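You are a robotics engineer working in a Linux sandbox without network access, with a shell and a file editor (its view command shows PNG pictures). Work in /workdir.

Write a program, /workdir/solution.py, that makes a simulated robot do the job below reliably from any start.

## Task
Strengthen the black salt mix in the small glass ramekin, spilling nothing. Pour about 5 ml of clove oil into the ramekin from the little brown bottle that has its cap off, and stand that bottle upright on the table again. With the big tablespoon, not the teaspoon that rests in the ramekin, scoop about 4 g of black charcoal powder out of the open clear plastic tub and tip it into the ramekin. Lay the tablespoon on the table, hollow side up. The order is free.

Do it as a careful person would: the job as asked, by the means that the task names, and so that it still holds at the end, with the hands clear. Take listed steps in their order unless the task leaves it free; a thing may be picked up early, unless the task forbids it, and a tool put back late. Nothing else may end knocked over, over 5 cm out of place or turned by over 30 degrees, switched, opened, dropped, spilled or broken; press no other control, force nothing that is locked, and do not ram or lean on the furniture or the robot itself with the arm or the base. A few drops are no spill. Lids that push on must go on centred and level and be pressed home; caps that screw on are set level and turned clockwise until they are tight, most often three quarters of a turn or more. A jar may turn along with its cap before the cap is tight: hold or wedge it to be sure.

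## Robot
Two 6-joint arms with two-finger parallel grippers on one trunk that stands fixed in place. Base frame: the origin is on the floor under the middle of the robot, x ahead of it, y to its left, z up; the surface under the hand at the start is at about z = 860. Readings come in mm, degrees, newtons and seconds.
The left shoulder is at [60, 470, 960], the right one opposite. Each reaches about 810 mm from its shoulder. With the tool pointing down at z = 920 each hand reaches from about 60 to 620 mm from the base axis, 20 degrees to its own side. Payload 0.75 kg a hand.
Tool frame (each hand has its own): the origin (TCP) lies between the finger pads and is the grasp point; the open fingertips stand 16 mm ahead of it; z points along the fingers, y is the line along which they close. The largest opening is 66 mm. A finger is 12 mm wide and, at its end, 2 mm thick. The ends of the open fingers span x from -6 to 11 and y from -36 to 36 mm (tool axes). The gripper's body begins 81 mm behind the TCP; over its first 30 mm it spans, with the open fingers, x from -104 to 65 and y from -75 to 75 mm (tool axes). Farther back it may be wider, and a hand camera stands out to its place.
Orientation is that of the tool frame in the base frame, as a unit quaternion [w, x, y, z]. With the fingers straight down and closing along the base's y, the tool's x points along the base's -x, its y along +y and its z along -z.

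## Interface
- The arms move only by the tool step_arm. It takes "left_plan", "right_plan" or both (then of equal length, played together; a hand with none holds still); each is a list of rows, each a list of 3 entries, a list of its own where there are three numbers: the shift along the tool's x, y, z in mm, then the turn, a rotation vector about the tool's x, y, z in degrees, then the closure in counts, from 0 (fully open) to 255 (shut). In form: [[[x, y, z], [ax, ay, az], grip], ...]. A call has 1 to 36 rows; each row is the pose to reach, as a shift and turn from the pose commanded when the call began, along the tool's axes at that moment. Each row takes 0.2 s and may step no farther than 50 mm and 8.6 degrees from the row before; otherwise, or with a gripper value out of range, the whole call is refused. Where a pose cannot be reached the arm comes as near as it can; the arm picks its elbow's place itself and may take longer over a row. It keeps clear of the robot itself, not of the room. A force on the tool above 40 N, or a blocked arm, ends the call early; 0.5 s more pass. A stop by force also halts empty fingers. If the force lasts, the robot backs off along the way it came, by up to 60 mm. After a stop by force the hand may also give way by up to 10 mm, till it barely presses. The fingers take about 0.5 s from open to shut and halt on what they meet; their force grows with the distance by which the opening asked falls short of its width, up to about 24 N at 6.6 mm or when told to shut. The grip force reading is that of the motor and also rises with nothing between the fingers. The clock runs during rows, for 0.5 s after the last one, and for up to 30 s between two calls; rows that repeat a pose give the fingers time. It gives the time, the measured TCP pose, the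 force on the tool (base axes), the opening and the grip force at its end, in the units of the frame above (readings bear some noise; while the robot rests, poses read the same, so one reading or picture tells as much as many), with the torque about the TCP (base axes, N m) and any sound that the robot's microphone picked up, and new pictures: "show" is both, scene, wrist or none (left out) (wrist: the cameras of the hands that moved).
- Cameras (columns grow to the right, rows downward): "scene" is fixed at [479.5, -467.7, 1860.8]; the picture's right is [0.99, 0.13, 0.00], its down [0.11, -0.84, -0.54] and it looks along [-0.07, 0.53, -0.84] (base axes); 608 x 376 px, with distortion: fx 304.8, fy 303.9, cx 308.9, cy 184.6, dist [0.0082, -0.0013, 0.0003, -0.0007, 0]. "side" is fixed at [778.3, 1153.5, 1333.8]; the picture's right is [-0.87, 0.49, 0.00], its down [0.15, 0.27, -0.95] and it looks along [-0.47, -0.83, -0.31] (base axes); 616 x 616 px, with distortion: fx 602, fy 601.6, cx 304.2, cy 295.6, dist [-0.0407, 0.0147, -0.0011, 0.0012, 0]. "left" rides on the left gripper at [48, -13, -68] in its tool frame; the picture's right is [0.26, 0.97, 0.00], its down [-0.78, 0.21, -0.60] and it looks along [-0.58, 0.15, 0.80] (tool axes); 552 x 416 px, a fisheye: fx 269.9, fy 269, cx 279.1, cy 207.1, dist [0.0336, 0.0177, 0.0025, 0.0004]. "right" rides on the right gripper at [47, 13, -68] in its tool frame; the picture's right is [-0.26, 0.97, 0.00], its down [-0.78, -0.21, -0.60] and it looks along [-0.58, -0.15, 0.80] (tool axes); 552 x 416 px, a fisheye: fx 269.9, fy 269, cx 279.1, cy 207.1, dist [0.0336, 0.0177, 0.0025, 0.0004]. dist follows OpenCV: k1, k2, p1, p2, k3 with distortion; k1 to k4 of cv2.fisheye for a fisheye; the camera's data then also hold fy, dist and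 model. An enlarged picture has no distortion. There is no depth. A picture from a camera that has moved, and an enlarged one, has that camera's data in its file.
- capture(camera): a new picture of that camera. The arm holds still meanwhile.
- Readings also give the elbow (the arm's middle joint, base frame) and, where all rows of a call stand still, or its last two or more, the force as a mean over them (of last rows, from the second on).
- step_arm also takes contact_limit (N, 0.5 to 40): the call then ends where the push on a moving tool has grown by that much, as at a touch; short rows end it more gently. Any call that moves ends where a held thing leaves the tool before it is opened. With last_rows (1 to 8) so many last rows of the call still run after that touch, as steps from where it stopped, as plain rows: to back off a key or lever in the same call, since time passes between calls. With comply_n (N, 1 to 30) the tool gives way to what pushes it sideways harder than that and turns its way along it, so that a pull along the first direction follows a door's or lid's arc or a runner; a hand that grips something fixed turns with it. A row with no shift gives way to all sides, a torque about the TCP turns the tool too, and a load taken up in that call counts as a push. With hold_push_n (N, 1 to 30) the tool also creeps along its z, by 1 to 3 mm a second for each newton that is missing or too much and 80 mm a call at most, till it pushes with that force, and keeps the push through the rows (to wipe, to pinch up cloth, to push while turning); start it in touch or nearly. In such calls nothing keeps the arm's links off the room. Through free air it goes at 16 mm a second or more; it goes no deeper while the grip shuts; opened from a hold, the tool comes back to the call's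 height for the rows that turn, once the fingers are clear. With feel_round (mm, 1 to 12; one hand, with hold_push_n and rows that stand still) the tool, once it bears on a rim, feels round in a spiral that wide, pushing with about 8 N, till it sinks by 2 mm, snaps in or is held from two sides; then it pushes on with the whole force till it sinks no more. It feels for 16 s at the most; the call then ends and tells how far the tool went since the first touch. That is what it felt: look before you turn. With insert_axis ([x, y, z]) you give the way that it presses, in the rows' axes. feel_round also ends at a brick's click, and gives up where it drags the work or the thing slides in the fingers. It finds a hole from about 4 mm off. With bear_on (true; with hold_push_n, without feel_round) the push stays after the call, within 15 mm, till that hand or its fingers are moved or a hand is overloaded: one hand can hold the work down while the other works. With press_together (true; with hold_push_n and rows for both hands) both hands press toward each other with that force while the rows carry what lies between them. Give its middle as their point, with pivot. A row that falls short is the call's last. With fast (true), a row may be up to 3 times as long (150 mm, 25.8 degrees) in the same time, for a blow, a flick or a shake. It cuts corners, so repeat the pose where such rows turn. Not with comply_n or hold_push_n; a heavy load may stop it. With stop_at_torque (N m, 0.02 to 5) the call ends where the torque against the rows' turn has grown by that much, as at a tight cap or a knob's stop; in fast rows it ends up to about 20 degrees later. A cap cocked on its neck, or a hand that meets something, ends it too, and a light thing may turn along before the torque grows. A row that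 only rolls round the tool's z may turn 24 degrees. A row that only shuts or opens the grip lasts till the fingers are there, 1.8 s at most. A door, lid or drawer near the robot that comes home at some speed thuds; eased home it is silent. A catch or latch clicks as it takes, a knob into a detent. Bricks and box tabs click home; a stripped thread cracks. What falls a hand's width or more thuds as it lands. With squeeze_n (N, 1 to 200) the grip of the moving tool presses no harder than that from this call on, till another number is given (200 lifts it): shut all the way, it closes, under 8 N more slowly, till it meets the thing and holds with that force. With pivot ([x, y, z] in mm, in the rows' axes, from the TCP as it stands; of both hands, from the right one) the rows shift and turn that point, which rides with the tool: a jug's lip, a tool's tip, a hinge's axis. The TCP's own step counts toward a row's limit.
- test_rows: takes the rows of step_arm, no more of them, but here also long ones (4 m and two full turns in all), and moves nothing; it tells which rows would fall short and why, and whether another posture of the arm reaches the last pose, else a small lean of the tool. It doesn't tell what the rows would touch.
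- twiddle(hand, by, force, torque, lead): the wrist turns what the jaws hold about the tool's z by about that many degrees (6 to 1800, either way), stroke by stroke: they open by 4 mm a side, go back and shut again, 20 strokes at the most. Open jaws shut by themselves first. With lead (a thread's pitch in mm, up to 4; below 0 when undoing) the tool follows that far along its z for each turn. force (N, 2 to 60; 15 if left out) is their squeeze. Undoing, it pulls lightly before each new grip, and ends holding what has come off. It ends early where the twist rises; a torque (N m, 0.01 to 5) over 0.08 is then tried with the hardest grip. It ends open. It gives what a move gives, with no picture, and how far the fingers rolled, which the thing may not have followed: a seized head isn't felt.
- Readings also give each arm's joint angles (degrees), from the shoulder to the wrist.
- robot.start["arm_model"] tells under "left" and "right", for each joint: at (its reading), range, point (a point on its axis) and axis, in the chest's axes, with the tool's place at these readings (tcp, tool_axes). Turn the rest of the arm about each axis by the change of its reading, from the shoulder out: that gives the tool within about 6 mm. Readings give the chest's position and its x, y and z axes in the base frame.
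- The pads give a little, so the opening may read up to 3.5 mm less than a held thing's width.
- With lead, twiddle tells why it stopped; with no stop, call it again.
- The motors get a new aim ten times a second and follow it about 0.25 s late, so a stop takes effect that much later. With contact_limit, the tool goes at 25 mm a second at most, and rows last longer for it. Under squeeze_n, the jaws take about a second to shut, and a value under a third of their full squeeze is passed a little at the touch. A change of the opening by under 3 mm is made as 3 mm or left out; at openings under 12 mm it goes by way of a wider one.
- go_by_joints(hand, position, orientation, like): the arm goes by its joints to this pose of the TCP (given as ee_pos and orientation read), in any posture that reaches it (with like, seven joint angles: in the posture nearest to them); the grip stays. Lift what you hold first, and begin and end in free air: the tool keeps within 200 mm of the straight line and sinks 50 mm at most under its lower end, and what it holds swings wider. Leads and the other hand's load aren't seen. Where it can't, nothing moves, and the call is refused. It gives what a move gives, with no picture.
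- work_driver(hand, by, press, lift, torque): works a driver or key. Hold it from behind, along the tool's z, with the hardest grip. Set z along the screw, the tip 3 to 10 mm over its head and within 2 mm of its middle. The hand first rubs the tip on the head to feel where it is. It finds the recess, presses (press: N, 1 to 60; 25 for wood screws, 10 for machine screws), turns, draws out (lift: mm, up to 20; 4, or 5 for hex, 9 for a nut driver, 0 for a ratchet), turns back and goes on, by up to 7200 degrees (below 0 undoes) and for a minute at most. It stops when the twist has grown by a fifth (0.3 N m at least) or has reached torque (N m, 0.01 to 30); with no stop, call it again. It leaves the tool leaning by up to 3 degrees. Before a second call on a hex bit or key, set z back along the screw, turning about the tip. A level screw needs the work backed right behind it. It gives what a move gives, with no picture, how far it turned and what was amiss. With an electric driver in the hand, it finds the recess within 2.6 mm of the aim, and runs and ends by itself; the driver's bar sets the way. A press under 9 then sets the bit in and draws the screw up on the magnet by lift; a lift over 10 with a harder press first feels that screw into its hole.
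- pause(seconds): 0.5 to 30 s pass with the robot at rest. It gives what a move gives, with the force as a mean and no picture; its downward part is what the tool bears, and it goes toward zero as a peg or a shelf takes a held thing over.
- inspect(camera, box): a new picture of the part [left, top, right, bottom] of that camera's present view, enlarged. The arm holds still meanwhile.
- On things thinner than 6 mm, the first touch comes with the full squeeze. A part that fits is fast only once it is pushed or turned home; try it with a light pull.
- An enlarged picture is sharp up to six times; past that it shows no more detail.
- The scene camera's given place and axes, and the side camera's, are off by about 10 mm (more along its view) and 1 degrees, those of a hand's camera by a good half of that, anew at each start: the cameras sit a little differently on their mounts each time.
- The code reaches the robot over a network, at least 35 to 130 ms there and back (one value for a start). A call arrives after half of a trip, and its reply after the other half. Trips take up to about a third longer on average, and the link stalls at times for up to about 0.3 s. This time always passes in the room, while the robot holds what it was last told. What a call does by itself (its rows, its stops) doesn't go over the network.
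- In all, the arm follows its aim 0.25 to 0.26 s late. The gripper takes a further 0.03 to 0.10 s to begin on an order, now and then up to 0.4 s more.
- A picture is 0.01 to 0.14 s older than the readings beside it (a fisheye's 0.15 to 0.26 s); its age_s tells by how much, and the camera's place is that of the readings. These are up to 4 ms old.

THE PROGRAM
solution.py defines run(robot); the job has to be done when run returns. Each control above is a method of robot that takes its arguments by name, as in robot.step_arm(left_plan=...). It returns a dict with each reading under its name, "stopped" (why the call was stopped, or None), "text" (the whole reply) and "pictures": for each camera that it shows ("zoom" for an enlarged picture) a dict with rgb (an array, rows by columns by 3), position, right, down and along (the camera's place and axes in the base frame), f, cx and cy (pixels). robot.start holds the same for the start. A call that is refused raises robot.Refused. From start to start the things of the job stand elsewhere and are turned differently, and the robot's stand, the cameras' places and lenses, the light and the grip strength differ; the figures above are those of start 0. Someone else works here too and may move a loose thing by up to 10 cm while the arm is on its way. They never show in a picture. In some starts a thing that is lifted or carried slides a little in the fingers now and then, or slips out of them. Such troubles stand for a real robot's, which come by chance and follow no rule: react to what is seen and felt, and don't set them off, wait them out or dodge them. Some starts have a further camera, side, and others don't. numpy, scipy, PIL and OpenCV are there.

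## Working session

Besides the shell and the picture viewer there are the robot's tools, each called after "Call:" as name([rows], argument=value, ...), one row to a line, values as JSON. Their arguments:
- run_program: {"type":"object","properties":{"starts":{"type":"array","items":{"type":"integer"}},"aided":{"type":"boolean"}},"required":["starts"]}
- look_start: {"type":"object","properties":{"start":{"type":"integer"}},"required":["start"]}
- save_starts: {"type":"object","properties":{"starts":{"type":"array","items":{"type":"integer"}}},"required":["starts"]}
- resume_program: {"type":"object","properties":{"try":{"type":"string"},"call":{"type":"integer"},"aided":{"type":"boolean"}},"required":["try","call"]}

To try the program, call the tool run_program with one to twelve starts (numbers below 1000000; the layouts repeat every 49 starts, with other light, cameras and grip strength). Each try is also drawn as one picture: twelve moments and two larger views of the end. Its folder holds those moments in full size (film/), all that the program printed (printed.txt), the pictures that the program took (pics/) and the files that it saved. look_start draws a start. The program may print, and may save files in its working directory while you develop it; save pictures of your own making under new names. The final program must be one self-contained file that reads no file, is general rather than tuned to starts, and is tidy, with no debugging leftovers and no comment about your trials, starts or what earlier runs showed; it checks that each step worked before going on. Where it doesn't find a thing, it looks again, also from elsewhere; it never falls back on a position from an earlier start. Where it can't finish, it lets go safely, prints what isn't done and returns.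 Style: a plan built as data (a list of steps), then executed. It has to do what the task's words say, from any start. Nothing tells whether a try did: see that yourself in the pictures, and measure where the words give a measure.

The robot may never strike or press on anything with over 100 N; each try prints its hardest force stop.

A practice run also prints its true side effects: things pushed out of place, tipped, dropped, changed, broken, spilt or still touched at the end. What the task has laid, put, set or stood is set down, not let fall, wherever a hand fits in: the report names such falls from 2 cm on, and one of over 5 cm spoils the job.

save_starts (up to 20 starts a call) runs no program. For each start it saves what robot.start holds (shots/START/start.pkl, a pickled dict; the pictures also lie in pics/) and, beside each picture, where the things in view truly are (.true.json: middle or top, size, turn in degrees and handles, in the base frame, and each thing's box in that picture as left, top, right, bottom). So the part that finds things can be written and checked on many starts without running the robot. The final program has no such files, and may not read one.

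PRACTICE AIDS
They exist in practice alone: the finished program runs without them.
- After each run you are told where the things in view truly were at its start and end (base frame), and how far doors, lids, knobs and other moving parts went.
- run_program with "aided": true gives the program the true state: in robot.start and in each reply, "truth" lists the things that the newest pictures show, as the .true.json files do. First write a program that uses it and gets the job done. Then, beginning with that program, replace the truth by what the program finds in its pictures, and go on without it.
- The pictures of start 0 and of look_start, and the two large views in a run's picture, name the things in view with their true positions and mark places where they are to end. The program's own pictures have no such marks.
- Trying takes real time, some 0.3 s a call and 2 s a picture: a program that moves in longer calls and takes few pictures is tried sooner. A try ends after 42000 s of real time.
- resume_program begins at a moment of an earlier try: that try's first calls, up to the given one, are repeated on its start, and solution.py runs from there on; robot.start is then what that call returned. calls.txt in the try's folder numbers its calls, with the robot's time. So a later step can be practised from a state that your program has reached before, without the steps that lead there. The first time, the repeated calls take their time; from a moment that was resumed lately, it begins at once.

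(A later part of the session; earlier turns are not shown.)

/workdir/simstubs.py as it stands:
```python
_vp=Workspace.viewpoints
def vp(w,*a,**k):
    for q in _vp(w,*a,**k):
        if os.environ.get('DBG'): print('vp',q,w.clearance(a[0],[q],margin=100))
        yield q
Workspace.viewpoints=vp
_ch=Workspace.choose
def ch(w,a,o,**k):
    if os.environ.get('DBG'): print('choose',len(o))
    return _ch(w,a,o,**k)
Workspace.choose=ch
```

```bash
cd /workdir; cat src/f_plan.py src/g_moves.py
```

```text
# ---------------------------------------------------------------- keeping clear of things

# Each thing as upright posts (x, y, radius, height) where it stands, and as balls (x, y, z, radius) when carried.
POSTS = {
    "tub": [(0, 0, TUB_RADIUS, TUB_HEIGHT)],
    "ramekin": [(0, 0, RAMEKIN_RADIUS, RAMEKIN_HEIGHT)],
    "teaspoon": [(x, 0, 7, top + 1) for x, _, top, _ in TEASPOON_PROFILE],
    "bottle": [(0, 0, BOTTLE_RADIUS, BOTTLE_HEIGHT)],
    "spoon": [(x, 0, 12, 15 + 0.12 * x) for x in range(-90, 40, 20)] + [(56, 0, 23, 15), (78, 0, 23, 15)],
}
BALLS = {
    "bottle": np.array([(0, 0, 9, 15), (0, 0, 21, 14), (0, 0, 33, 14), (0, 0, 47, 9), (0, 0, 55, 9)], float),
    "spoon": np.array([(x, 0, 14 + 0.15 * x, 7) for x in range(-30, 40, 13)]
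                      + [(x, y, 9, 12) for x in (52, 68, 82) for y in (-10, 10)] + [(92, 0, 11, 9)], float),
}
LEAST_CLEARANCE, AMPLE_CLEARANCE = 5.0, 25.0
TRAVEL_HEIGHT = TUB_HEIGHT + 12
LARGEST_SHIFT = 100.0
UNSEEN_CLUTTER = np.array([(1e4 + 200, 0, 1e4, 100), (1e4 + 650, 0, 1e4, 300)])

# Degrees by which a point looked at lies above and beside the picture's middle, and the roll about the line of sight.
CAMERA_TURNS = [(rise, aside, roll) for rise, aside in ((14, 0), (22, 0), (24, 22), (24, -22))
                for roll in (0, 45, -45, 90, -90, 135, -135, 180)]


def posts_of(name, place):
    posts = np.array(POSTS[name], float)
    tops = apply(place, posts[:, [0, 1, 3]])
    return np.c_[tops[:, :2], posts[:, 2], tops[:, 2] - TABLE]


def lowest(place, balls):
    return (balls[:, :3] @ place[2, :3] - balls[:, 3]).min() + place[2, 3] - TABLE


def raised(arm, tool):
    """The pose straight above at which the hand and its load pass over all the things of the job."""
    return shifted(tool, max(TRAVEL_HEIGHT - lowest(tool, arm.hand(arm.load)), 0) * UP)


def carried(name, in_hand):
    return np.c_[apply(in_hand, BALLS[name][:, :3]), BALLS[name][:, 3]]


def post_distance(points, posts):
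    """How far each point is from the nearest of some upright posts."""
    flat = points.reshape(-1, 3)
    if len(posts) == 0:
        return np.full(points.shape[:-1], 1e3)
    aside, above = cdist(flat[:, :2], posts[:, :2]) - posts[:, 2], flat[:, 2:] - TABLE - posts[:, 3]
    apart = np.hypot(np.maximum(aside, 0), np.maximum(above, 0)) + np.minimum(np.maximum(aside, above), 0)
    return apart.min(1).reshape(points.shape[:-1])


def ball_distance(points, centres, radii):
    radii = np.broadcast_to(radii, centres.shape[:-1]).ravel()
    return (cdist(points.reshape(-1, 3), centres.reshape(-1, 3)) - radii).min(1).reshape(points.shape[:-1])


class Workspace:
    """Where the things stand, and ways for an arm that keep clear of them and of the other arm."""

    def __init__(self, arms):
        self.arms = arms
        self.places = {}
        self.corners = None
        self.clutter = UNSEEN_CLUTTER

    def other(self, arm):
        return self.arms[arm is self.arms[0]]

    def posts(self, without=(), margin=0.0):
        return np.vstack([self.clutter] + [posts_of(name, place) + [0, 0, margin, 0]
                                           for name, place in self.places.items() if name not in without])

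    def vacancy(self, name, place):
        """How much room a thing would have there, from the others and from the table's edge."""
        own = posts_of(name, place)
        feet = np.c_[own[:, :2], np.full(len(own), TABLE)]
        return (np.minimum(post_distance(feet, self.posts([name])), inset(feet, self.corners)) - own[:, 2]).min()

    def clearance(self, arm, rows, load=None, touch=(), margin=0.0, other_rows=None):
        """The least gap at each row; the load, or else the fingers, may touch what is named."""
        other, load = self.other(arm), arm.load if load is None else load
        centres, radii = arm.balls(np.array(rows), load)
        theirs = other.balls(other.joints if other_rows is None else other_rows, other.load)
        front = len(load) or 2 * len(FINGER)
        above = centres[..., 2] - TABLE
        above[:, :len(load) + 2 * len(FINGER)] += 1e3 * ("table" in touch)
        things = np.c_[post_distance(centres[:, :front], self.posts(touch, margin)),
                       post_distance(centres[:, front:], self.posts((), margin))]
        gaps = np.minimum(np.minimum(above, things), ball_distance(centres, *theirs) - 15) - radii
        hand, limbs = slice(0, -16), slice(-13, None)
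        own = np.linalg.norm(centres[:, hand, None] - centres[:, None, limbs], axis=-1) - radii[hand, None] - radii[limbs]
        return np.minimum(gaps.min(1), own.min((1, 2)) + 15)

    def choose(self, arm, options, **bulk):
        """Yields (cost, what, joint readings) for each (cost, what, tool poses) that the arm can run through, the best first."""
        queue, poses = [], np.array([option[2] for option in options])
        for bent in (1, -1) if options else ():
            rows = arm.solve(poses, bent)
            room = np.minimum(arm.room(rows), np.abs(rows[..., 5]) - 11).min(1)
            smooth = np.abs(np.diff(rows, axis=1)).max((1, 2), initial=0) < 80
            for k in np.flatnonzero(smooth & (room > 0)):
                cost = options[k][0] + (1 - min(room[k] / 15, 1)) ** 2 + np.abs(rows[k, 0] - arm.joints).sum() / 1500
                queue.append((cost, len(queue), False, options[k][1], rows[k]))
        heapq.heapify(queue)
        while queue:
            cost, order, checked, what, rows = heapq.heappop(queue)
            if checked:
                yield cost, what, rows
                continue
            least = self.clearance(arm, rows, **bulk).min()
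            if least > LEAST_CLEARANCE:
                heapq.heappush(queue, (cost + 2 * (1 - min(least / AMPLE_CLEARANCE, 1)) ** 2, order, True, what, rows))

    def is_free(self, arm, rows):
        """Whether a way keeps ample clearance except near its ends, even if a thing is moved meanwhile."""
        tools = arm.forward(np.array(rows))[:, :3, 3]
        for margin in (LARGEST_SHIFT, 0.0):
            gaps = self.clearance(arm, rows, margin=margin)
            needed = [gaps[k] + 0.15 * np.linalg.norm(tools - tools[k], axis=1) for k in (0, -1)]
            if (gaps < np.minimum(np.minimum(*needed), AMPLE_CLEARANCE) - 3).any():
                return False
        return True

    def route(self, arm, goal, lean=180.0):
        """Rows of a free way through joint space on which the load leans no more than that, or None."""
        since, upward = arm.joints, arm.forward(arm.joints)[2, :3]
        random = np.random.default_rng(0)
        pace = (25.0, 5.0) if len(arm.load) else (40.0, 7.5)
        for trial in range(200):
            detour = random.uniform([-20, -70, 0, -40, -20, -35, -20], [20, 0, 0, 25, 20, 35, 20], (2, 7))
            shares = random.uniform([0, 0.5], [0.5, 1])[:, None]
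            stops = [since, *(since + shares * (goal - since) + min(trial / 50, 1) * detour), goal]
            probes = np.concatenate([np.linspace(a, b, 8) for a, b in zip(stops, stops[1:])])
            if (arm.forward(probes)[:, 2, :3] @ upward).min() < np.cos(np.radians(lean)):
                continue
            if trial and arm.room(np.array(stops[1:3])).min() < 0:
                continue
            rows = [q for a, b in zip(stops, stops[1:]) for q in arm.swing(b, a, *pace)]
            if self.is_free(arm, [since] + rows):
                return rows
        return None

    def carry(self, arm, goal):
        """Rows of a free way on which the tool turns no more than it has to, or None."""
        ends = [arm.forward(arm.joints), arm.forward(goal)]
        for lift in (0, 20, 50, 100, 160):
            top = max(end[2, 3] for end in ends) + lift
            try:
                rows = arm.line([shifted(end, (top - end[2, 3]) * UP) for end in ends] + ends[1:], 16, 4)
            except Trouble:
                continue
            if np.abs(rows[-1] - goal).max() < 25 and self.is_free(arm, [arm.joints] + rows):
                return rows + arm.swing(goal, rows[-1])
        return None

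    def manoeuvre(self, arm, options, touch=(), lean=180.0):
        """The best of the (cost, what, tool poses) options, begun from travel height: what, the way there, its rows."""
        options = [(cost, what, [raised(arm, poses[0]), *poses]) for cost, what, poses in options]
        for _, what, rows in itertools.islice(self.choose(arm, options, touch=touch), 40):
            way = (len(arm.load) and self.carry(arm, rows[0])) or self.route(arm, rows[0], lean)
            if way:
                return what, way, rows
        raise Trouble(f"the {arm.side} arm has no free way there")

    def viewpoints(self, arm, target, angles, other_rows, watched):
        """Yields joint readings from which a hand's camera sees a point along one of the (cost, heading, dip) angles."""
        theirs = self.other(arm).balls(watched)
        posts = self.posts()
        posts = posts[np.linalg.norm(posts[:, :2] - target[:2], axis=1) > posts[:, 2] + 25]
        options = []
        for cost, heading, dip in angles:
            sight = tool_axes(heading, dip)[:, 2]
            for distance in (200, 250, 320, 400):
                line = target - np.outer(np.arange(15, distance, 8), sight)
                if min(ball_distance(line, *theirs).min(), post_distance(line, posts).min()) < 8:
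                    continue
                for rise, aside, roll in CAMERA_TURNS:
                    axes = turn(sight * roll) @ tool_axes(heading + aside, dip + 36 - rise)
                    tool = pose(axes, target - distance * sight - axes @ arm.camera[:3, 3])
                    options.append((cost + distance / 400 + abs(roll) / 900 + abs(aside) / 200, None, [tool]))
        for _, _, rows in self.choose(arm, options, margin=LARGEST_SHIFT, other_rows=other_rows):
            yield rows[0]


# ---------------------------------------------------------------- the poses of the job

LIP = np.array([7.7, 0.0, BOTTLE_HEIGHT])
BOTTLE_GRIP_HEIGHT = 20.0
POUR_TILT = 93.0

HANDLE_GRIP = -46.0
PINCH = np.array([9.0, 0.0, 9.5])
SPOON_KEEL = np.array([(x, 0, top - depth) for x, _, top, depth in SPOON_PROFILE])
HANDLE_LINE = np.linspace((-75, 0, 0.5), (5, 0, 14.2), 81)
CARRY_PITCH = 25.0
TUB_MOUTH = 41.5


def backed(tool, distance):
    return tool @ pose(None, [0, 0, -distance])


def held_over(name, axes, point, spot, height):
    """A carried thing with one of its points plumb over a spot and its lowest part at a height."""
    place = pose(axes, spot - axes @ point)
    return shifted(place, (height - lowest(place, BALLS[name])) * UP)


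def from_behind(tool):
    return [backed(tool, distance) for distance in (65, 40, 20, 0)]


def bottle_grip(place, heading, pitch):
    return pose(tool_axes(heading, pitch), place[:3, 3] + BOTTLE_GRIP_HEIGHT * UP)


def bottle_grasps(place):
    return [(how[1] / 16, how, from_behind(bottle_grip(place, *how))) for how in itertools.product(range(0, 360, 3), (40, 48, 56))]


def pouring(teaspoon, side, heading, twist, lift, tilt):
    """The bottle tilted towards a heading, so that the oil falls between the teaspoon and the ramekin's wall."""
    axes = spin(2, heading) @ spin(1, tilt) @ spin(2, twist)
    spot = apply(teaspoon, [2, side * 24, 0]) - 3 * level(heading)
    return held_over("bottle", axes, spin(2, -twist) @ LIP, spot, RAMEKIN_HEIGHT + lift)


def pours(teaspoon, grip):
    """Ways to pour, all with the hand above the lip."""
    return [(how[3] / 12 + abs(how[2]) / 300 + how[0] * level(how[1]) @ teaspoon[:3, 1] / 4, how,
             [pouring(teaspoon, *how, tilt) @ grip for tilt in (0, 30, 55, 75, 90, 102)])
            for how in itertools.product((-1, 1), range(0, 360, 10), (-55, -28, 0, 28, 55), (9, 18, 30))]


def handle_grip(pitch):
    """The tool in the axes of the lying spoon, its fingertips just over the table on both sides of the handle."""
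    axes = tool_axes(0, pitch)
    return pose(axes, [HANDLE_GRIP, 0, 0.5] - axes @ [7 if pitch < 90 else -3, 0, 16])


def middle_grip(slant):
    """The tool in the spoon's axes, with the handle well inside the fingers' width."""
    axes = tool_axes(0, slant)
    return pose(axes, [-52, 0, 4.4] - axes @ [1, 0, PINCH[2]])


def slant_of(grip):
    return angle(-grip[2, 2], grip[0, 2])


def pinch_of(grip):
    """The point of the handle that the fingers bear on."""
    return HANDLE_LINE[np.argmin(np.linalg.norm(HANDLE_LINE - apply(grip, PINCH), axis=1))]


def swung(grip, slant):
    """The grip after the spoon has swung between the fingers until they are at this angle to it."""
    return turned_about(grip, [0, slant - slant_of(grip), 0], pinch_of(grip))


def propped(grip, slant, pitch):
    """The tool at this pitch and at this angle to a spoon whose bowl rests on the table."""
    lifted = turned_about(np.eye(4), [0, pitch - slant, 0], SPOON_BOWL)
    return shifted(lifted, -apply(lifted, SPOON_KEEL)[:, 2].min() * UP) @ swung(grip, slant)


def straightening(pitch, last_pitch):
    """The tool as it lifts the handle, so that the loosely held spoon swings into line with the fingers."""
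    return [propped(handle_grip(pitch), (1 - share) * pitch, pitch + share * (last_pitch - pitch)) for share in np.linspace(0, 1, 7)[1:]]


def from_above(tool):
    return [shifted(tool, height * UP) for height in (45, 20, 0)]


def spoon_grasps(place, straighten):
    return [(abs(pitch - (42 if straighten else 78)) / 100 + last_pitch / 30, (pitch, last_pitch),
             [place @ tool for tool in from_above(handle_grip(pitch)) + straighten * straightening(pitch, last_pitch)])
            for pitch in range(42, 139, 12) for last_pitch in ((42, 52) if straighten else (0,))]


def laying(grip, pitch):
    """The tool as it sets the bowl on the table and lowers the handle."""
    slant = slant_of(grip)
    tools = [propped(grip, now, max(slant, pitch)) for now in np.linspace(slant, max(slant, pitch), 5)]
    return from_above(tools[0]) + tools[1:]


def dipped(tub, heading, out, height, least=CARRY_PITCH, margin=5.0):
    """The spoon with its tip that far out from the tub's middle, as flat as the near rim lets it lie."""
    run, rise = out + TUB_MOUTH, TUB_HEIGHT - height
    far = np.hypot(run, rise)
    below = SPOON_TIP[2] - np.interp(SPOON_TIP[0] - far, SPOON_KEEL[:, 0], SPOON_KEEL[:, 2])
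    axes = spin(2, heading) @ spin(1, max(angle(rise, run) + angle(below + margin, far), least))
    return pose(axes, tub[:3, 3] + out * level(heading) + height * UP - axes @ SPOON_TIP)


def leaning(tub, heading):
    """The spoon as it stands in the tub by itself."""
    return dipped(tub, heading, 33, 6, margin=0)


def rests(tub, grip):
    return [(0, heading, [place @ grip for place in scooping(tub, heading, 6)[:5] + [leaning(tub, heading)]])
            for heading in range(-150, 151, 6)]


def scooping(tub, heading, bite):
    """The spoon from over the tub down into the powder, by the bite on to the far wall, up along it and out."""
    floor, entry = 8 + max(8 - bite, 0), 33 - max(bite, 8)
    stops = [(22, 115), (16, 88, 36), (entry - 10, 58, 44), (entry - 14, 36), (entry, floor), (33, floor),
             (33, floor + 14), (31, 48), (28, 68), (25, 90), (22, 115)]
    return [dipped(tub, heading, *stop) for stop in stops]


def scoops(tub, grip):
    return [((26 - bite) / 12, (heading, bite), [place @ grip for place in scooping(tub, heading, bite)])
            for heading in range(-150, 151, 6) for bite in (8, 14, 20, 26)]


def tipping(spot, rim, heading, pitch, roll, lift):
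    """The spoon turned step by step until its load has slid off over a spot."""
    edge = SPOON_TIP - [abs(roll) / 9, roll / 11, 1]
    return [held_over("spoon", spin(2, heading) @ spin(1, CARRY_PITCH + share * (pitch - CARRY_PITCH)) @ spin(0, share * roll),
                      edge, spot, rim + lift) for share in np.linspace(0, 1, 7)]


def tips(spot, rim, grip):
    ends = [(pitch, side * roll) for pitch, roll in ((25, 125), (45, 115), (65, 105)) for side in (-1, 1)] + [(100, 0)]
    return [(lift / 12 + pitch / 80, (heading, pitch, roll, lift),
             [place @ grip for place in tipping(spot, rim, heading, pitch, roll, lift)])
            for heading in range(-150, 151, 10) for pitch, roll in ends for lift in (8, 18)]
```

```bash
cd /workdir; cat src/h_eyes.py src/i_job.py src/z_run.py
```

```text
# ---------------------------------------------------------------- looking

THINGS = ("tub", "ramekin", "bottle", "spoon")
ENOUGH_SUPPORT = 0.41
REACH = 800.0
PARK = (270, 470, 280, 0, 90, 0)
LOOKOUTS = [(340, 230, 280, 12, 92, 0), (300, 400, 290, 10, 98, 0), (430, 300, 260, 45, 95, 0), (400, 190, 270, -35, 100, 0)]


class Eyes:
    """Keeps the workspace's knowledge of the things up to date."""

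    def __init__(self, robot, space):
        self.space, self.arms = space, space.arms
        self.scene = FixedCamera(robot, "scene")
        self.tops, self.unused = None, []

    def uncover(self, view, postures=None):
        parts = [arm.balls(arm.joints if postures is None else postures[k]) for k, arm in enumerate(self.arms)]
        view.cover(*(np.concatenate(group) for group in zip(*parts)))
        return view

    def go(self, arm, lookout):
        goal = arm.solve(survey_pose(arm, *lookout))
        if np.abs(goal - arm.joints).max() > 3:
            way = self.space.route(arm, goal)
            if not way:
                raise Trouble(f"the {arm.side} arm has no free way")
            arm.play(way)
            arm.rest()

    def overview(self):
        wide = self.scene.look()
        return [wide] + [enlarge(wide, np.array([470, y, TABLE]), 200) for y in (-180, 180)]

    def survey(self):
        """Looks at the table from many sides, to calibrate the arms and cameras and to learn what stands on it."""
        for arm in self.arms:
            self.go(arm, PARK)
        views = self.overview()
        postures = [[arm.joints for arm in self.arms]] * len(views)
        for mover in self.arms:
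            for lookout in SURVEY:
                self.go(mover, lookout)
                views.append(mover.look())
                postures.append([arm.joints for arm in self.arms])
            self.go(mover, PARK)
        miss, fitting = Calibration(self.arms, self.scene).fit(views[1:])
        if miss > 1.0 or min(sum(view.arm is arm for view in fitting) for arm in self.arms) < 5:
            raise Trouble("the cameras do not agree on the table")
        views[0].pose = self.scene.outlook().pose
        self.unused = [self.uncover(view, posture) for view, posture in zip(views, postures)]
        plan = Plan(self.unused)
        self.space.corners = plan.table()
        self.tops = plan.heights(self.space.corners)

    def close_ups(self, name, place, cameras=None):
        """New pictures of a thing by all the cameras that see enough of its place."""
        points = apply(place, np.vstack(SHAPES[name]))
        views = []
        for camera in cameras or [self.scene, *self.arms]:
            outlook = self.uncover(camera.outlook())
            seen = points[outlook.sees(points)[1]]
            if len(seen) > 0.45 * len(points):
                middle = (seen.min(0) + seen.max(0)) / 2
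                radius = np.linalg.norm(seen - middle, axis=1).max() + 18
                near = np.linalg.norm(middle - outlook.pose[:3, 3]) < 1.8 * radius
                views.append(self.uncover(camera.look() if near else enlarge(outlook, middle, radius)))
        return views

    def recognise(self, name, guess, cameras=None):
        """The place of a thing near a guess and how sure that is; None if no camera sees the place."""
        views = self.close_ups(name, guess, cameras)
        return fit_on_table(views, name, guess) if views else (guess, None)

    def note(self, name, place):
        places = self.space.places
        if name == "ramekin" and "teaspoon" in places:
            places["teaspoon"] = pose(places["teaspoon"][:3, :3], place[:3, 3])
        places[name] = place

    def missing(self, name):
        """Looks at one thing with all cameras and at the others with the scene's; returns those that are not where they were."""
        gone = []
        for thing in THINGS:
            if thing in self.space.places:
                place, support = self.recognise(thing, self.space.places[thing], None if thing == name else [self.scene])
                if support is not None and support > ENOUGH_SUPPORT:
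                    self.note(thing, place)
                elif support is not None or thing == name:
                    gone.append(thing)
        return gone

    def identify(self, plan, name, sought):
        """The best of the places that look like the thing and that no other thing takes up, or None."""
        others = [posts_of(thing, place) for thing, place in self.space.places.items() if thing in THINGS and thing not in sought]
        found = []
        for guess, score in plan.candidates(name, self.space.corners):
            near = min(np.linalg.norm((guess[:3, 3] - arm.kin.shoulder)[:2]) for arm in self.arms) < REACH
            if near and all(post_distance(guess[:3, 3], posts) > 0 for posts in others):
                middle = guess[:3, 3] + 20 * UP
                wide = sorted((view for view, _ in plan.views if view.sees(middle)[1]),
                              key=lambda view: np.linalg.norm(view.pose[:3, 3] - middle) / view.focal[0])
                place, support = fit_on_table(self.close_ups(name, guess) or wide[:2], name, guess)
                found.append((support > ENOUGH_SUPPORT, support + score / 2, place))
                if len(found) == 5 or (found[-1][0] and found[-1][1] > 0.77):
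                    break
        good, _, place = max(found, key=lambda item: item[:2], default=(False, 0, None))
        return place if good else None

    def find_teaspoon(self, plan):
        ramekin = self.space.places["ramekin"]
        middle = ramekin[:3, 3] + 45 * UP
        outlooks = [self.uncover(camera.outlook()) for camera in (self.scene, *self.arms)]
        views = [self.uncover(enlarge(outlook, middle, 115)) for outlook in outlooks if outlook.sees(middle)[1]]
        views = views or [view for view, _ in plan.views]
        place, _ = max((fit_shape(views, TEASPOON, placed(*middle[:2], heading), [0, 1, 3, 2, 2, 0])
                        for heading in Plan(views).teaspoon_headings(ramekin)), key=lambda fit: fit[1])
        self.space.places["teaspoon"] = placed(*middle[:2], heading_of(apply(place, [80, 0, 50]) - middle))

    def search(self, names):
        """Finds things anew, looking from one place after another with the hands that are empty."""
        names, free = list(names), [arm for arm in self.arms if not len(arm.load)]
        views, self.unused = self.unused, []
        for lookout in [None] + LOOKOUTS:
            for arm in free if lookout else ():
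                room = self.space.clearance(arm, [arm.solve(survey_pose(arm, *lookout))])[0]
                self.go(arm, lookout if room > AMPLE_CLEARANCE else PARK)
            views += [self.uncover(view) for view in self.overview() + [arm.look() for arm in free]]
            plan = Plan(views)
            for name in list(names):
                place = self.identify(plan, name, names)
                if place is not None:
                    self.note(name, place)
                    names.remove(name)
                    if name == "ramekin":
                        self.find_teaspoon(plan)
            if not names:
                return self.note_clutter(plan)
            views = [view for view in views if lookout and view.arm is not self.scene]
        raise Trouble("not to be found: " + ", ".join(names))

    def note_clutter(self, plan):
        """Keeps as obstacles what still hides the table and is none of the things of the job."""
        known = np.vstack([posts_of(name, place) for name, place in self.space.places.items()])
        blobs, count = ndimage.label((self.tops > 0) & (post_distance(ROOM_GRID, known) > 45))
        self.tops *= np.r_[0, ndimage.mean(plan.bare(), blobs, np.arange(count) + 1) < 0.55][blobs]
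        keep = (self.tops > ndimage.minimum_filter(self.tops, 3)) | (np.indices(self.tops.shape) % 2 == 0).all(0)
        keep &= (self.tops > 0) & (ROOM_GRID[..., 0] < 900)
        self.space.clutter = np.c_[ROOM_GRID[keep][:, :2], np.full(keep.sum(), 14.0), ndimage.maximum_filter(self.tops, 5)[keep]]


# ---------------------------------------------------------------- the job

HELD_WIDTHS = {"bottle": (19.0, 30.0), "spoon": (4.0, 14.0)}
IN_LINE = middle_grip(-10)
LOOSE, FIRM = 1.5, 200


class Job:
    """The steps of the job, and how far it has got."""

    def __init__(self, robot):
        self.robot, link = robot, Link(robot)
        self.arms = [Arm(link, side) for side in ("right", "left")]
        self.space = Workspace(self.arms)
        self.eyes = Eyes(robot, self.space)
        self.places, self.homes = self.space.places, {}
        self.arm, self.held, self.grip = None, None, None
        self.poured, self.tipped, self.spoonful = False, False, 0.0

    # ------------------------------------------------------------ parts of steps

    def held_pose(self):
        return self.arm.pose @ inverse(self.grip)

    def set_grip(self, place):
        self.grip = inverse(place) @ self.arm.pose
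        self.arm.load = carried(self.held, inverse(self.grip))

    def forget_grip(self):
        self.arm.load, self.held, self.spoonful = (), None, 0.0

    def check_grip(self):
        name, (low, high) = self.held, HELD_WIDTHS[self.held]
        if not low < self.arm.reading("width") < high:
            self.forget_grip()
            raise Trouble(f"the {name} is not between the fingers")

    def measure_grip(self):
        """Sees how the held thing sits in the fingers."""
        self.check_grip()
        views, fits = self.eyes.close_ups(self.held, self.held_pose()), []
        pinch = self.arm.pose
        for swing in (0, -12, 12, -24, 24) if views else ():
            guess = turned_about(self.held_pose(), swing * pinch[:3, 1], pinch[:3, 3])
            place, _ = fit_shape(views, SHAPES[self.held], guess, [1, 6, 1, 3, 1, 3], pinch, (14, 5, 2.5))
            fits.append((agreement(views, self.held, place) - abs(swing) / 500, place))
            if fits[-1][0] > ENOUGH_SUPPORT:
                break
        support, place = max(fits, key=lambda fit: fit[0], default=(1.0, self.held_pose()))
        if support < 0.25:
            raise Trouble(f"the {self.held} is not seen in the fingers")
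        self.set_grip(place)

    def seize(self, arm, name, place):
        arm.open_to(0, squeeze_n=FIRM)
        arm.open_to(0)
        self.arm, self.held = arm, name
        self.homes.setdefault(name, place)
        del self.places[name]
        self.set_grip(place)
        self.check_grip()

    def release(self, place, width):
        self.arm.open_to(width, squeeze_n=FIRM)
        self.places[self.held] = place
        self.forget_grip()

    def rise(self, arm):
        """Lifts a hand to travel height: straight up, or slanting towards the shoulder where the arm is too short for that."""
        lift = gap(raised(arm, arm.pose), arm.pose)[0]
        inward = level(heading_of(arm.kin.shoulder - arm.pose[:3, 3]))
        for slant in (0, 0.2, 0.5, 1.0, -0.3) if lift > 3 else ():
            top = shifted(arm.pose, lift * (UP + slant * inward))
            if arm.room(arm.follow(top, arm.joints)) > 0:
                arm.move(top, step=12)
                return arm.rest()

    def watch(self, rows, target, heading, dips, watched=-1):
        """Brings the empty hand's camera to where it sees a manoeuvre from the side."""
        arm = self.space.other(self.arm)
        angles = [(abs(np.cos(np.radians(sight - heading))) / 2 + k / 5, sight, dip)
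                  for sight in range(0, 360, 20) for k, dip in enumerate(dips)]
        for goal in itertools.islice(self.space.viewpoints(arm, target, angles, rows, rows[watched]), 8):
            way = self.space.route(arm, goal)
            if way:
                arm.play(way)
                return arm.rest()

    def approach(self, arm, name, options, touch=(), lean=180.0, watch=None):
        """Takes a hand over the start of the best manoeuvre, until all things are seen to have stayed; returns its terms."""
        for _ in range(4):
            self.eyes.go(self.space.other(arm), PARK)
            before = dict(self.places)
            how, way, rows = self.space.manoeuvre(arm, options(), touch, lean)
            arm.play(way)
            arm.rest()
            if watch:
                watch(how, rows)
            gone = self.eyes.missing(name)
            if gone:
                self.eyes.search(gone)
            elif max(gap(before[thing], self.places[thing])[0] for thing in before) < 6:
                return how
        raise Trouble("the things do not stay where they are seen")

    def confirm(self, name):
        """A last look from near by."""
        place, support = self.eyes.recognise(name, self.places[name])
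        if (support or 0) < ENOUGH_SUPPORT or gap(place, self.places[name])[0] > 8:
            raise Trouble(f"the {name} is not where it should be")
        self.eyes.note(name, place)

    def spot(self):
        """The place in the ramekin to aim at, away from the teaspoon's handle."""
        return apply(self.places.get("teaspoon", self.places["ramekin"]), [-10, 0, 0])

    # ------------------------------------------------------------ steps

    def survey(self):
        self.eyes.survey()

    def find_things(self):
        self.eyes.search([name for name in THINGS if name not in self.places and name != self.held])

    def take_bottle(self):
        arm = min(self.arms, key=lambda arm: np.linalg.norm(self.places["bottle"][:3, 3] - arm.kin.shoulder))
        arm.open_to(56)
        heading, pitch = self.approach(arm, "bottle", lambda: bottle_grasps(self.places["bottle"]), ("bottle", "table"))
        arm.ease(from_behind(bottle_grip(self.places["bottle"], heading, pitch))[0])
        self.confirm("bottle")
        arm.ease(bottle_grip(self.places["bottle"], heading, pitch))
        self.seize(arm, "bottle", placed(*self.places["bottle"][:2, 3], heading))
        self.rise(arm)
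        self.measure_grip()

    def pour(self):
        arm = self.arm
        how = self.approach(arm, "ramekin", lambda: pours(self.places["teaspoon"], self.grip), lean=40,
                            watch=lambda how, rows: self.watch(rows, self.spot() + 45 * UP, how[1], (32, 22, 42)))
        self.measure_grip()

        def tilt(*tilts, pace):
            arm.move(*[pouring(self.places["teaspoon"], *how, degrees) @ self.grip for degrees in tilts], step=15, degrees=pace)
            arm.rest()

        tilt(0, 20, 40, 55, 68, pace=4)
        self.measure_grip()
        tilt(76, 84, POUR_TILT, pace=0.7)
        self.robot.pause(seconds=3.0)
        self.poured = True
        tilt(80, 68, pace=3)
        self.robot.pause(seconds=1.0)
        tilt(55, 40, 20, 0, pace=4)
        self.rise(arm)

    def stand_bottle(self):
        arm, home = self.arm, self.homes["bottle"]
        self.measure_grip()

        def options():
            spots = [shifted(home, far * level(way)) for far in (0, 20, 40, 70, 110) for way in range(0, 360, 45 if far else 360)]
            return [(gap(spot, home)[0] / 25 + abs(turned) / 60, place, from_behind(place @ self.grip)[::-1])
                    for spot in spots if self.space.vacancy("bottle", spot) > 15
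                    for turned in range(-180, 180, 6) for place in [spot @ pose(spin(2, turned))]]

        place = self.approach(arm, None, options, ("table",), lean=40)
        arm.ease(shifted(place @ self.grip, 20 * UP))
        self.measure_grip()
        arm.ease(shifted(place @ self.grip, -1.5 * UP))
        self.release(placed(*self.held_pose()[:2, 3]), 46)
        arm.move(from_behind(arm.pose)[0], step=10)
        self.rise(arm)
        self.confirm("bottle")

    def spoon_arm(self):
        """The arm that scoops and tips most easily, if possible one that has the spoon on its side."""
        def cost(arm):
            bulk = dict(load=carried("spoon", inverse(IN_LINE)), touch=("tub", "table"))
            ways = scoops(self.places["tub"], IN_LINE), tips(self.spot(), RAMEKIN_HEIGHT, IN_LINE)
            far = np.linalg.norm(self.places["spoon"][:3, 3] - arm.kin.shoulder)
            return sum(next(self.space.choose(arm, options, **bulk), [20])[0] for options in ways) + far / 300

        for arm in self.arms:
            self.eyes.go(arm, PARK)
        return min(self.arms, key=cost)

    def spoon_places(self):
        """Vacant places for the spoon, each with a cost that grows with the change from where it lay."""
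        home = self.homes["spoon"]
        places = [home] + [placed(*where) for where in itertools.product(range(280, 620, 40), range(-480, 481, 40), range(0, 360, 20))]
        return [(np.dot(gap(place, home), [1 / 200, 1 / 200]), place) for place in places
                if self.space.vacancy("spoon", place) > (15 if place is home else 35)]

    def grasp_spoon(self, arm, straighten):
        arm.open_to(32)
        pitches = self.approach(arm, "spoon", lambda: spoon_grasps(self.places["spoon"], straighten), ("spoon", "table"))
        arm.ease(from_above(self.places["spoon"] @ handle_grip(pitches[0]))[0])
        self.confirm("spoon")
        place = self.places["spoon"]
        arm.ease(shifted(place @ handle_grip(pitches[0]), -2.5 * UP))
        self.seize(arm, "spoon", place)
        if straighten:
            arm.open_to(0, squeeze_n=LOOSE)
            arm.move(*[place @ tool for tool in straightening(*pitches)], step=4, degrees=3)
            arm.rest()
            arm.open_to(0, squeeze_n=FIRM)
            self.set_grip(arm.pose @ inverse(swung(handle_grip(pitches[0]), 0)))
        self.rise(arm)
        self.measure_grip()

    def take_spoon(self):
        """Takes the spoon in line with the fingers; where it lies badly for that, it is first laid elsewhere."""
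        arm, touch = self.spoon_arm(), ("spoon", "table")
        if next(self.space.choose(arm, spoon_grasps(self.places["spoon"], True), touch=touch), [20])[0] > 3.2:
            mover = min(self.arms, key=lambda arm: np.linalg.norm(self.places["spoon"][:3, 3] - arm.kin.shoulder))
            self.grasp_spoon(mover, False)
            tools = np.array(spoon_grasps(np.eye(4), True)[0][2])
            parked = self.space.other(arm).solve(survey_pose(self.space.other(arm), *PARK))
            handy = self.space.choose(arm, [(cost, place, place @ tools) for cost, place in self.spoon_places()],
                                      load=(), touch=touch, other_rows=parked)
            self.lay_spoon([(cost, place) for cost, place, _ in itertools.islice(handy, 300)])
        self.grasp_spoon(arm, True)

    def rest_spoon(self):
        """Stands the spoon in the tub, where the fingers can get further round its handle than on the table."""
        arm = self.arm
        heading = self.approach(arm, "tub", lambda: rests(self.places["tub"], self.grip), ("tub", "table"),
                                watch=lambda how, rows: self.watch(rows, apply(self.places["tub"], [0, 0, 115]), how, (40, 30, 50)))
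        self.measure_grip()
        arm.move(*[place @ self.grip for place in scooping(self.places["tub"], heading, 6)[:4]], step=7, degrees=3)
        arm.ease(leaning(self.places["tub"], heading) @ self.grip)
        self.release(self.held_pose(), 30)

    def retake_spoon(self):
        arm = self.arm
        for k in range(2):
            views = self.eyes.close_ups("spoon", self.places["spoon"])
            place, _ = fit_shape(views, SPOON, self.places["spoon"], [6, 3, 3, 4, 3, 3], None, (12, 4, 2))
            agreement(views, "spoon", place)
            self.places["spoon"] = place
            arm.ease(place @ middle_grip(-10))
        self.seize(arm, "spoon", place)
        self.measure_grip()
        arm.move(*[place @ self.grip for place in scooping(self.places["tub"], heading_of(place[:3, 0]), 6)[3::-1]], step=7, degrees=3)
        self.rise(arm)
        self.measure_grip()

    def weigh(self):
        return 4.0

    def scoop(self):
        arm = self.arm
        heading, bite = self.approach(arm, "tub", lambda: scoops(self.places["tub"], self.grip), ("tub", "table"),
                                       watch=lambda how, rows: self.watch(rows, apply(self.places["tub"], [0, 0, 105]), how[0], (35, 45, 25)))
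        self.measure_grip()
        tools = [place @ self.grip for place in scooping(self.places["tub"], heading, bite)]
        arm.move(*tools, step=5, degrees=2.5)
        arm.rest()
        self.measure_grip()
        self.spoonful = self.weigh()

    def tip(self):
        arm = self.arm
        how = self.approach(arm, "ramekin", lambda: tips(self.spot(), RAMEKIN_HEIGHT, self.grip), lean=12,
                            watch=lambda how, rows: self.watch(rows, self.spot() + 60 * UP, how[0], (40, 50, 30)))
        self.measure_grip()
        tools = [place @ self.grip for place in tipping(self.spot(), RAMEKIN_HEIGHT, *how)]
        arm.ease(tools[0])
        arm.move(*tools[1:], step=6, degrees=3.5)
        arm.rest()
        self.robot.pause(seconds=1.0)
        self.tipped = True
        arm.move(*tools[-2::-1], step=12, degrees=7)
        self.rise(arm)
        self.weigh()

    def lay_spoon(self, places=None):
        arm = self.arm
        self.measure_grip()

        def options():
            ways = {pitch: np.array(laying(self.grip, pitch)) for pitch in (42, 54)}
            return [(cost + pitch / 40, (place, pitch), place @ tools) for cost, place in places or self.spoon_places()
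                    if self.space.vacancy("spoon", place) > 15 for pitch, tools in ways.items()]

        place, pitch = self.approach(arm, None, options, ("table",))
        tools = [place @ tool for tool in laying(self.grip, pitch)]
        arm.ease(tools[2])
        arm.open_to(0, squeeze_n=2 * LOOSE)
        arm.move(*tools[3:], step=5)
        arm.rest()
        self.release(place, 28)
        self.rise(arm)
        self.confirm("spoon")

    def park(self):
        for arm in self.arms:
            if not len(arm.load):
                self.eyes.go(arm, PARK)


# ---------------------------------------------------------------- the plan

Step = namedtuple("Step", "name action in_hand done")

PLAN = [
    Step("look the table over", Job.survey, None, lambda job: job.space.corners is not None),
    Step("find the things", Job.find_things, None, lambda job: all(name in job.places or name == job.held for name in THINGS)),
    Step("take the open bottle", Job.take_bottle, None, lambda job: job.poured or job.held == "bottle"),
    Step("pour the clove oil", Job.pour, "bottle", lambda job: job.poured),
    Step("stand the bottle on the table", Job.stand_bottle, "bottle", lambda job: "bottle" in job.places),
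    Step("take the tablespoon", Job.take_spoon, None, lambda job: job.tipped or job.held == "spoon"),
    Step("scoop the charcoal", Job.scoop, "spoon", lambda job: job.tipped or job.spoonful > 0),
    Step("tip the charcoal into the ramekin", Job.tip, "spoon", lambda job: job.tipped),
    Step("lay the tablespoon on the table", Job.lay_spoon, "spoon", lambda job: "spoon" in job.places),
]
TRIES = 4


def attempt(job, name, action):
    try:
        action(job)
    except (Trouble, job.robot.Refused) as trouble:
        print(f"Could not {name}: {trouble}")
        return False
    return True


def run(robot):
    job, tries = Job(robot), Counter()
    while True:
        due = [step for step in PLAN if not step.done(job) and step.in_hand == job.held and tries[step] < TRIES]
        if not due:
            break
        tries[due[0]] += 1
        if not attempt(job, due[0].name, due[0].action):
            break
    attempt(job, "clear the hands", Job.park)
    undone = [step.name for step in PLAN if not step.done(job)]
    print("Not done: " + "; ".join(undone) if undone else "All steps are done.")
```

```bash
cd /workdir; cat harness.py solution.py; cat sim.py; ls runs | tail -15
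```

```text
"""runs lib.run with logging; overlays of every fit go to f###_name.jpg"""
from dev import *
import lib, time, traceback
N=[0]; ROB=[None]; SAVE=[True]
def nm(shape): return [k for k,v in SHAPES.items() if v is shape][0]
FITS=['fits.pkl']
def pack(v): return dict({k:x for k,x in v.__dict__.items() if k!='arm'},side=v.arm.side,free=v.free.astype(np.float16))
def unpack(d):
    v=View.__new__(View); v.__dict__.update(d); return v
def load_fits(f):
    with open(f,'rb') as f:
        while True:
            try: r=list(pickle.load(f))
            except EOFError: return
            r[2]=[unpack(d) for d in r[2]]; yield r
_fit=lib.fit_shape; LAST=[None]
def fit(views,shape,guess,*a,**k):
    if k.get('reaches')!=(3.0,) and LAST[0] is None and shape is not TEASPOON: LAST[0]=(guess,a,k)
    return _fit(views,shape,guess,*a,**k)
lib.fit_shape=fit
_agr=lib.agreement
def agr(views,name,p):
    s=_agr(views,name,p); N[0]+=1; guess,a,k=LAST[0] or (p,(),{}); LAST[0]=None; E=inverse(guess)@p
    print('   fit',N[0],'call',ROB[0].n,name,''.join(v.arm.side[0] for v in views),'%.2f'%s,'at',p[:3,3].round(1),'d',E[:3,3].round(1),turn_vector(E[:3,:3]).round(1))
    if SAVE[0] and views:
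        with open(FITS[0],'ab') as f: pickle.dump((N[0],name,[pack(v) for v in views],guess,a,k,p,s),f)
        ims=[draw(v,(SHAPES[name],p)) for v in views]; cv2.imwrite('f%03d_%s.jpg'%(N[0],name),np.hstack([cv2.resize(i,(i.shape[1]*400//i.shape[0],400)) for i in ims]))
    return s
lib.agreement=agr
def trace(cls,name,show=False):
    f=getattr(cls,name)
    def g(self,*a,**k):
        if not show: print('>',name,[x for x in a if isinstance(x,(str,bool,list)) and len(str(x))<80],'call',ROB[0].n)
        try: r=f(self,*a,**k)
        except Trouble as e: print('!',name,e); raise
        if show: print('=',name,(r[0] if name=='manoeuvre' else r).__repr__().replace('\n','')[:200],'call',ROB[0].n)
        return r
    setattr(cls,name,g)
for n in('survey','search'): trace(Eyes,n)
trace(Eyes,'missing',True); trace(Calibration,'fit',True); trace(Workspace,'manoeuvre',True); trace(Job,'grasp_spoon')
View.__repr__=lambda s:'v'
_cand=Plan.candidates
def cand(p,name,n):
    r=_cand(p,name,n); print('   cand',name,[(*c[:2,3].astype(int).tolist(),round(float(s),2)) for c,s in r[:6]]); return r
Plan.candidates=cand
_ease=Arm.ease
def ease(a,t): _ease(a,t); print('   ease',a.side,(a.pose-t)[:3,3].round(1),'F',a.reading('wrist_force'))
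Arm.ease=ease
_open=Arm.open_to
def op(a,w,**k): _open(a,w,**k); print('   open',a.side,w,k,a.reading('width'),a.reading('gripper_force'),a.pose[:3,3].round(1))
Arm.open_to=op
_att=lib.attempt
def att(job,name,action):
    print('STEP',name,'call',ROB[0].n,'t',job.arms[0].link.reply['time']); return _att(job,name,action)
lib.attempt=att
class Tee:
    def __init__(s): s.f=open('out.txt','w',1); s.o=sys.stdout; s.b=''
    def write(s,t):
        s.f.write(t); s.b+=t
        while '\n' in s.b:
            l,s.b=s.b.split('\n',1)
            if l[:1] not in ' >=!' and not l.startswith('STEP'): s.o.write(l+'\n')
    def flush(s): pass
def begin(robot):
    ROB[0]=Rec(robot); sys.stdout=Tee(); return ROB[0]
class End(BaseException): pass
class Replay:
    class Refused(Exception): pass
    def __init__(s,d): s.log=load_log(d); s.start=s.log[0][2]; s.n=0; ROB[0]=s
    def __getattr__(s,name):
        def f(**k):
            s.n+=1
            if s.n>=len(s.log) or s.log[s.n][0]!=name: raise End(s.n)
            return s.log[s.n][2]
        return f
_sg=Job.set_grip
def sg(j,p):
    _sg(j,p)
    if j.held=='spoon': q=pinch_of(j.grip); print('   grip slant %.1f'%slant_of(j.grip),'u %.0f'%q[0],'in tool',apply(inverse(j.grip),q).round(1),'w',j.arm.reading('width'))
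Job.set_grip=sg
import sys; sys.path.insert(0,'/workdir')
from harness import *
K=[0]
def shots(job,tag,p,r,cams,**info):
    K[0]+=1
    for c in cams:
        o=job.eyes.uncover(c.outlook())
        if o.sees(p)[1] or c is job.arm: v=job.eyes.uncover(enlarge(o,p,r)); v.S=job.held_pose(); v.P=dict(job.places); v.info=info; pickle.dump(pack(v),open('%s%02d%s.view'%(tag,K[0],'h' if c is job.arm else 'o' if c in job.arms else 's'),'wb'))
def weigh(job): shots(job,'w',apply(job.held_pose(),SPOON_BOWL),55,[job.eyes.scene,job.space.other(job.arm)]); return 4.0
Job.weigh=weigh
_sc=lib.scoops
lib.scoops=lambda t,g:[o for o in _sc(t,g) if o[1][1]<=20]
def spill(job):
    arm=job.arm; H=job.homes['bottle']
    spots=[s for s in (shifted(H,r*level(h)) for r in(0,80) for h in (180,270,0,90)[:4 if r else 1]) if post_distance(s[:3,3],job.space.posts())>80 and inset(s[:3,3],job.space.corners)>80] or [placed(420,300)]
    (s,how),way,rows=job.space.manoeuvre(arm,[(c,(s,h),p) for s in spots[:3] for c,h,p in pours(s,job.grip)],(),40); arm.play(way); arm.rest()
    lip=apply(pouring(s,*how,85),spin(2,-how[2])@LIP)
    job.watch(rows,lip-8*UP,how[1],(22,30,40),slice(4,6))
    def tilt(*tilts,pace): arm.move(*[pouring(s,*how,d)@job.grip for d in tilts],step=15,degrees=pace); arm.rest()
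    T=lambda:np.degrees(np.arccos(job.held_pose()[2,2]))
    tilt(0,20,40,55,70,pace=4); job.measure_grip()
    for d in (74,77,79,81,83,85,87,89):
        tilt(d,pace=0.7)
        for k in range(3): shots(job,'p',lip-10*UP,25,[job.eyes.scene]+job.arms,tilt=T(),lip=apply(job.held_pose(),spin(2,-how[2])@LIP))
    tilt(POUR_TILT,pace=0.7); job.robot.pause(seconds=2.0); a=T(); job.measure_grip(); print('tilt %.1f %.1f'%(a,T()))
    tilt(80,68,pace=3)
def run(robot):
    job=Job(begin(robot))
    for f in (Job.survey,Job.find_things,Job.take_spoon,Job.rest_spoon,Job.retake_spoon,Job.scoop,Job.tip,Job.lay_spoon,Job.take_bottle,spill):
        for k in range(2 if f in(Job.take_spoon,Job.take_bottle) else 1):
            print('   ',time.strftime('%X'))
            if f is Job.take_bottle and job.held: return
            if job.held is None and f in (Job.rest_spoon,Job.scoop,Job.tip,Job.lay_spoon,spill): break
            if f is Job.retake_spoon and ('spoon' not in job.places or job.places['spoon'][2,3]<900): break
            if lib.attempt(job,f.__name__,f): break
            for a in job.arms: job.rise(a)
            if job.held: lib.attempt(job,'check',Job.check_grip)
"""kinematic dry run of the whole job on saved layouts (no pictures): python sim.py 0 1 2"""
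from fake import *
import lib, time, traceback
class KR:
    class Refused(Exception): pass
    def __init__(s,st):
        s.start=st; s.r=dict(st); s.kin={k:Kinematics(st,k) for k in('left','right')}; s.cmd={k:s.kin[k].forward(st[k+'_joint angles']) for k in s.kin}; s.t=0
    def pause(s,seconds): s.t+=seconds; return s.r
def setq(a,q):
    r=a.link.reply=a.robot.r; t=a.kin.forward(q); r[a.side+'_joint angles']=list(q); r[a.side+'_ee_pos']=t[:3,3]; r[a.side+'_orientation']=np.roll(Rotation.from_matrix(t[:3,:3]).as_quat(),1)
LOG=[]
def play(a,rows,**k):
    rows=np.array(rows); a.robot.t+=0.2*len(rows)+0.5
    touch=['table']+(['tub'] if J.held=='spoon' else [] if J.held else ['spoon','bottle'])
    c=J.space.clearance(a,rows,touch=touch).min(); jump=np.abs(np.diff(np.vstack([a.joints,rows]),axis=0)).max()
    if c<8: LOG.append('[%s gap %.0f]'%(a.side[0],c))
    if jump>22: LOG.append('[%s jump %.0f]'%(a.side[0],jump))
    setq(a,rows[-1])
Arm.play=play; Arm.rest=lambda a:None
def open_to(a,w,**k): a.link.reply=a.robot.r; a.robot.r[a.side+'_width']=w or (23.7 if np.linalg.norm(a.pose[:2,3]-P['bottle'][:2,3])<5 else 10.4)
Arm.open_to=open_to
def survey(e):
    for a in e.arms: e.go(a,PARK)
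    for a in e.arms:
        for s in SURVEY+[PARK]: e.go(a,s)
    e.space.corners=C
def search(e,names):
    for a in e.arms: e.go(a,LOOKOUTS[0])
    e.space.places.update(P); e.space.clutter=CL
Eyes.survey=survey; Eyes.search=search; Eyes.missing=lambda e,n:[]; Job.confirm=lambda j,n:None; Job.measure_grip=lambda j,*a,**k:None
_man=Workspace.manoeuvre
def man(w,a,*x,**k):
    t=time.time(); r=_man(w,a,*x,**k); h=r[0]
    f=lambda v:('(%.0f,%.0f,%.0f)'%(*v[:2,3],heading_of(v[:3,0])) if isinstance(v,np.ndarray) else str(v))
    LOG.append(a.side[0].upper()+(f(h) if isinstance(h,np.ndarray) else ','.join(map(f,h)))+(' %.0fs'%(time.time()-t) if time.time()-t>3 else '')); return r
Workspace.manoeuvre=man
_watch=Job.watch
def watch(j,*x,**k):
    o=j.space.other(j.arm); q=o.joints; r=_watch(j,*x,**k)
    if np.allclose(q,o.joints): LOG.append('NOVIEW')
    return r
Job.watch=watch
exec(open('simstubs.py').read())
if __name__=='__main__':
  jit=float(os.environ.get('JIT',0))
  for i in map(int,sys.argv[1:]):
    P,CL,C=layout(i%100); robot=KR(pickle.load(open(f'/workdir/shots/{i%100}/start.pkl','rb'))); J=Job(robot); LOG.clear(); t=time.time()
    if i>=100:
        rg=np.random.default_rng(i); W=Workspace(J.arms); W.places,W.clutter,W.corners=P,CL,C; del P['teaspoon']
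        for n in THINGS:
            while True:
                p=shifted(P[n],rg.uniform(30,100)*level(rg.uniform(0,360)))@pose(spin(2,rg.uniform(-30,30)))
                if W.vacancy(n,p)>20: P[n]=p; break
            if n=='ramekin': P['teaspoon']=placed(*p[:2,3],74+rg.uniform(-25,25))
    for step in PLAN:
        try: step.action(J)
        except Trouble as e: LOG.append('FAIL %s: %s'%(step.name,e)); break
    print(i,' '.join(LOG),'| %.0fs cpu %.0f'%(robot.t,time.time()-t),flush=True)
021_start34
021_start4
021_start6
022_start0
022_start10
022_start12
022_start15
022_start17
022_start2
022_start22
022_start25
022_start30
022_start34
022_start4
022_start6
```

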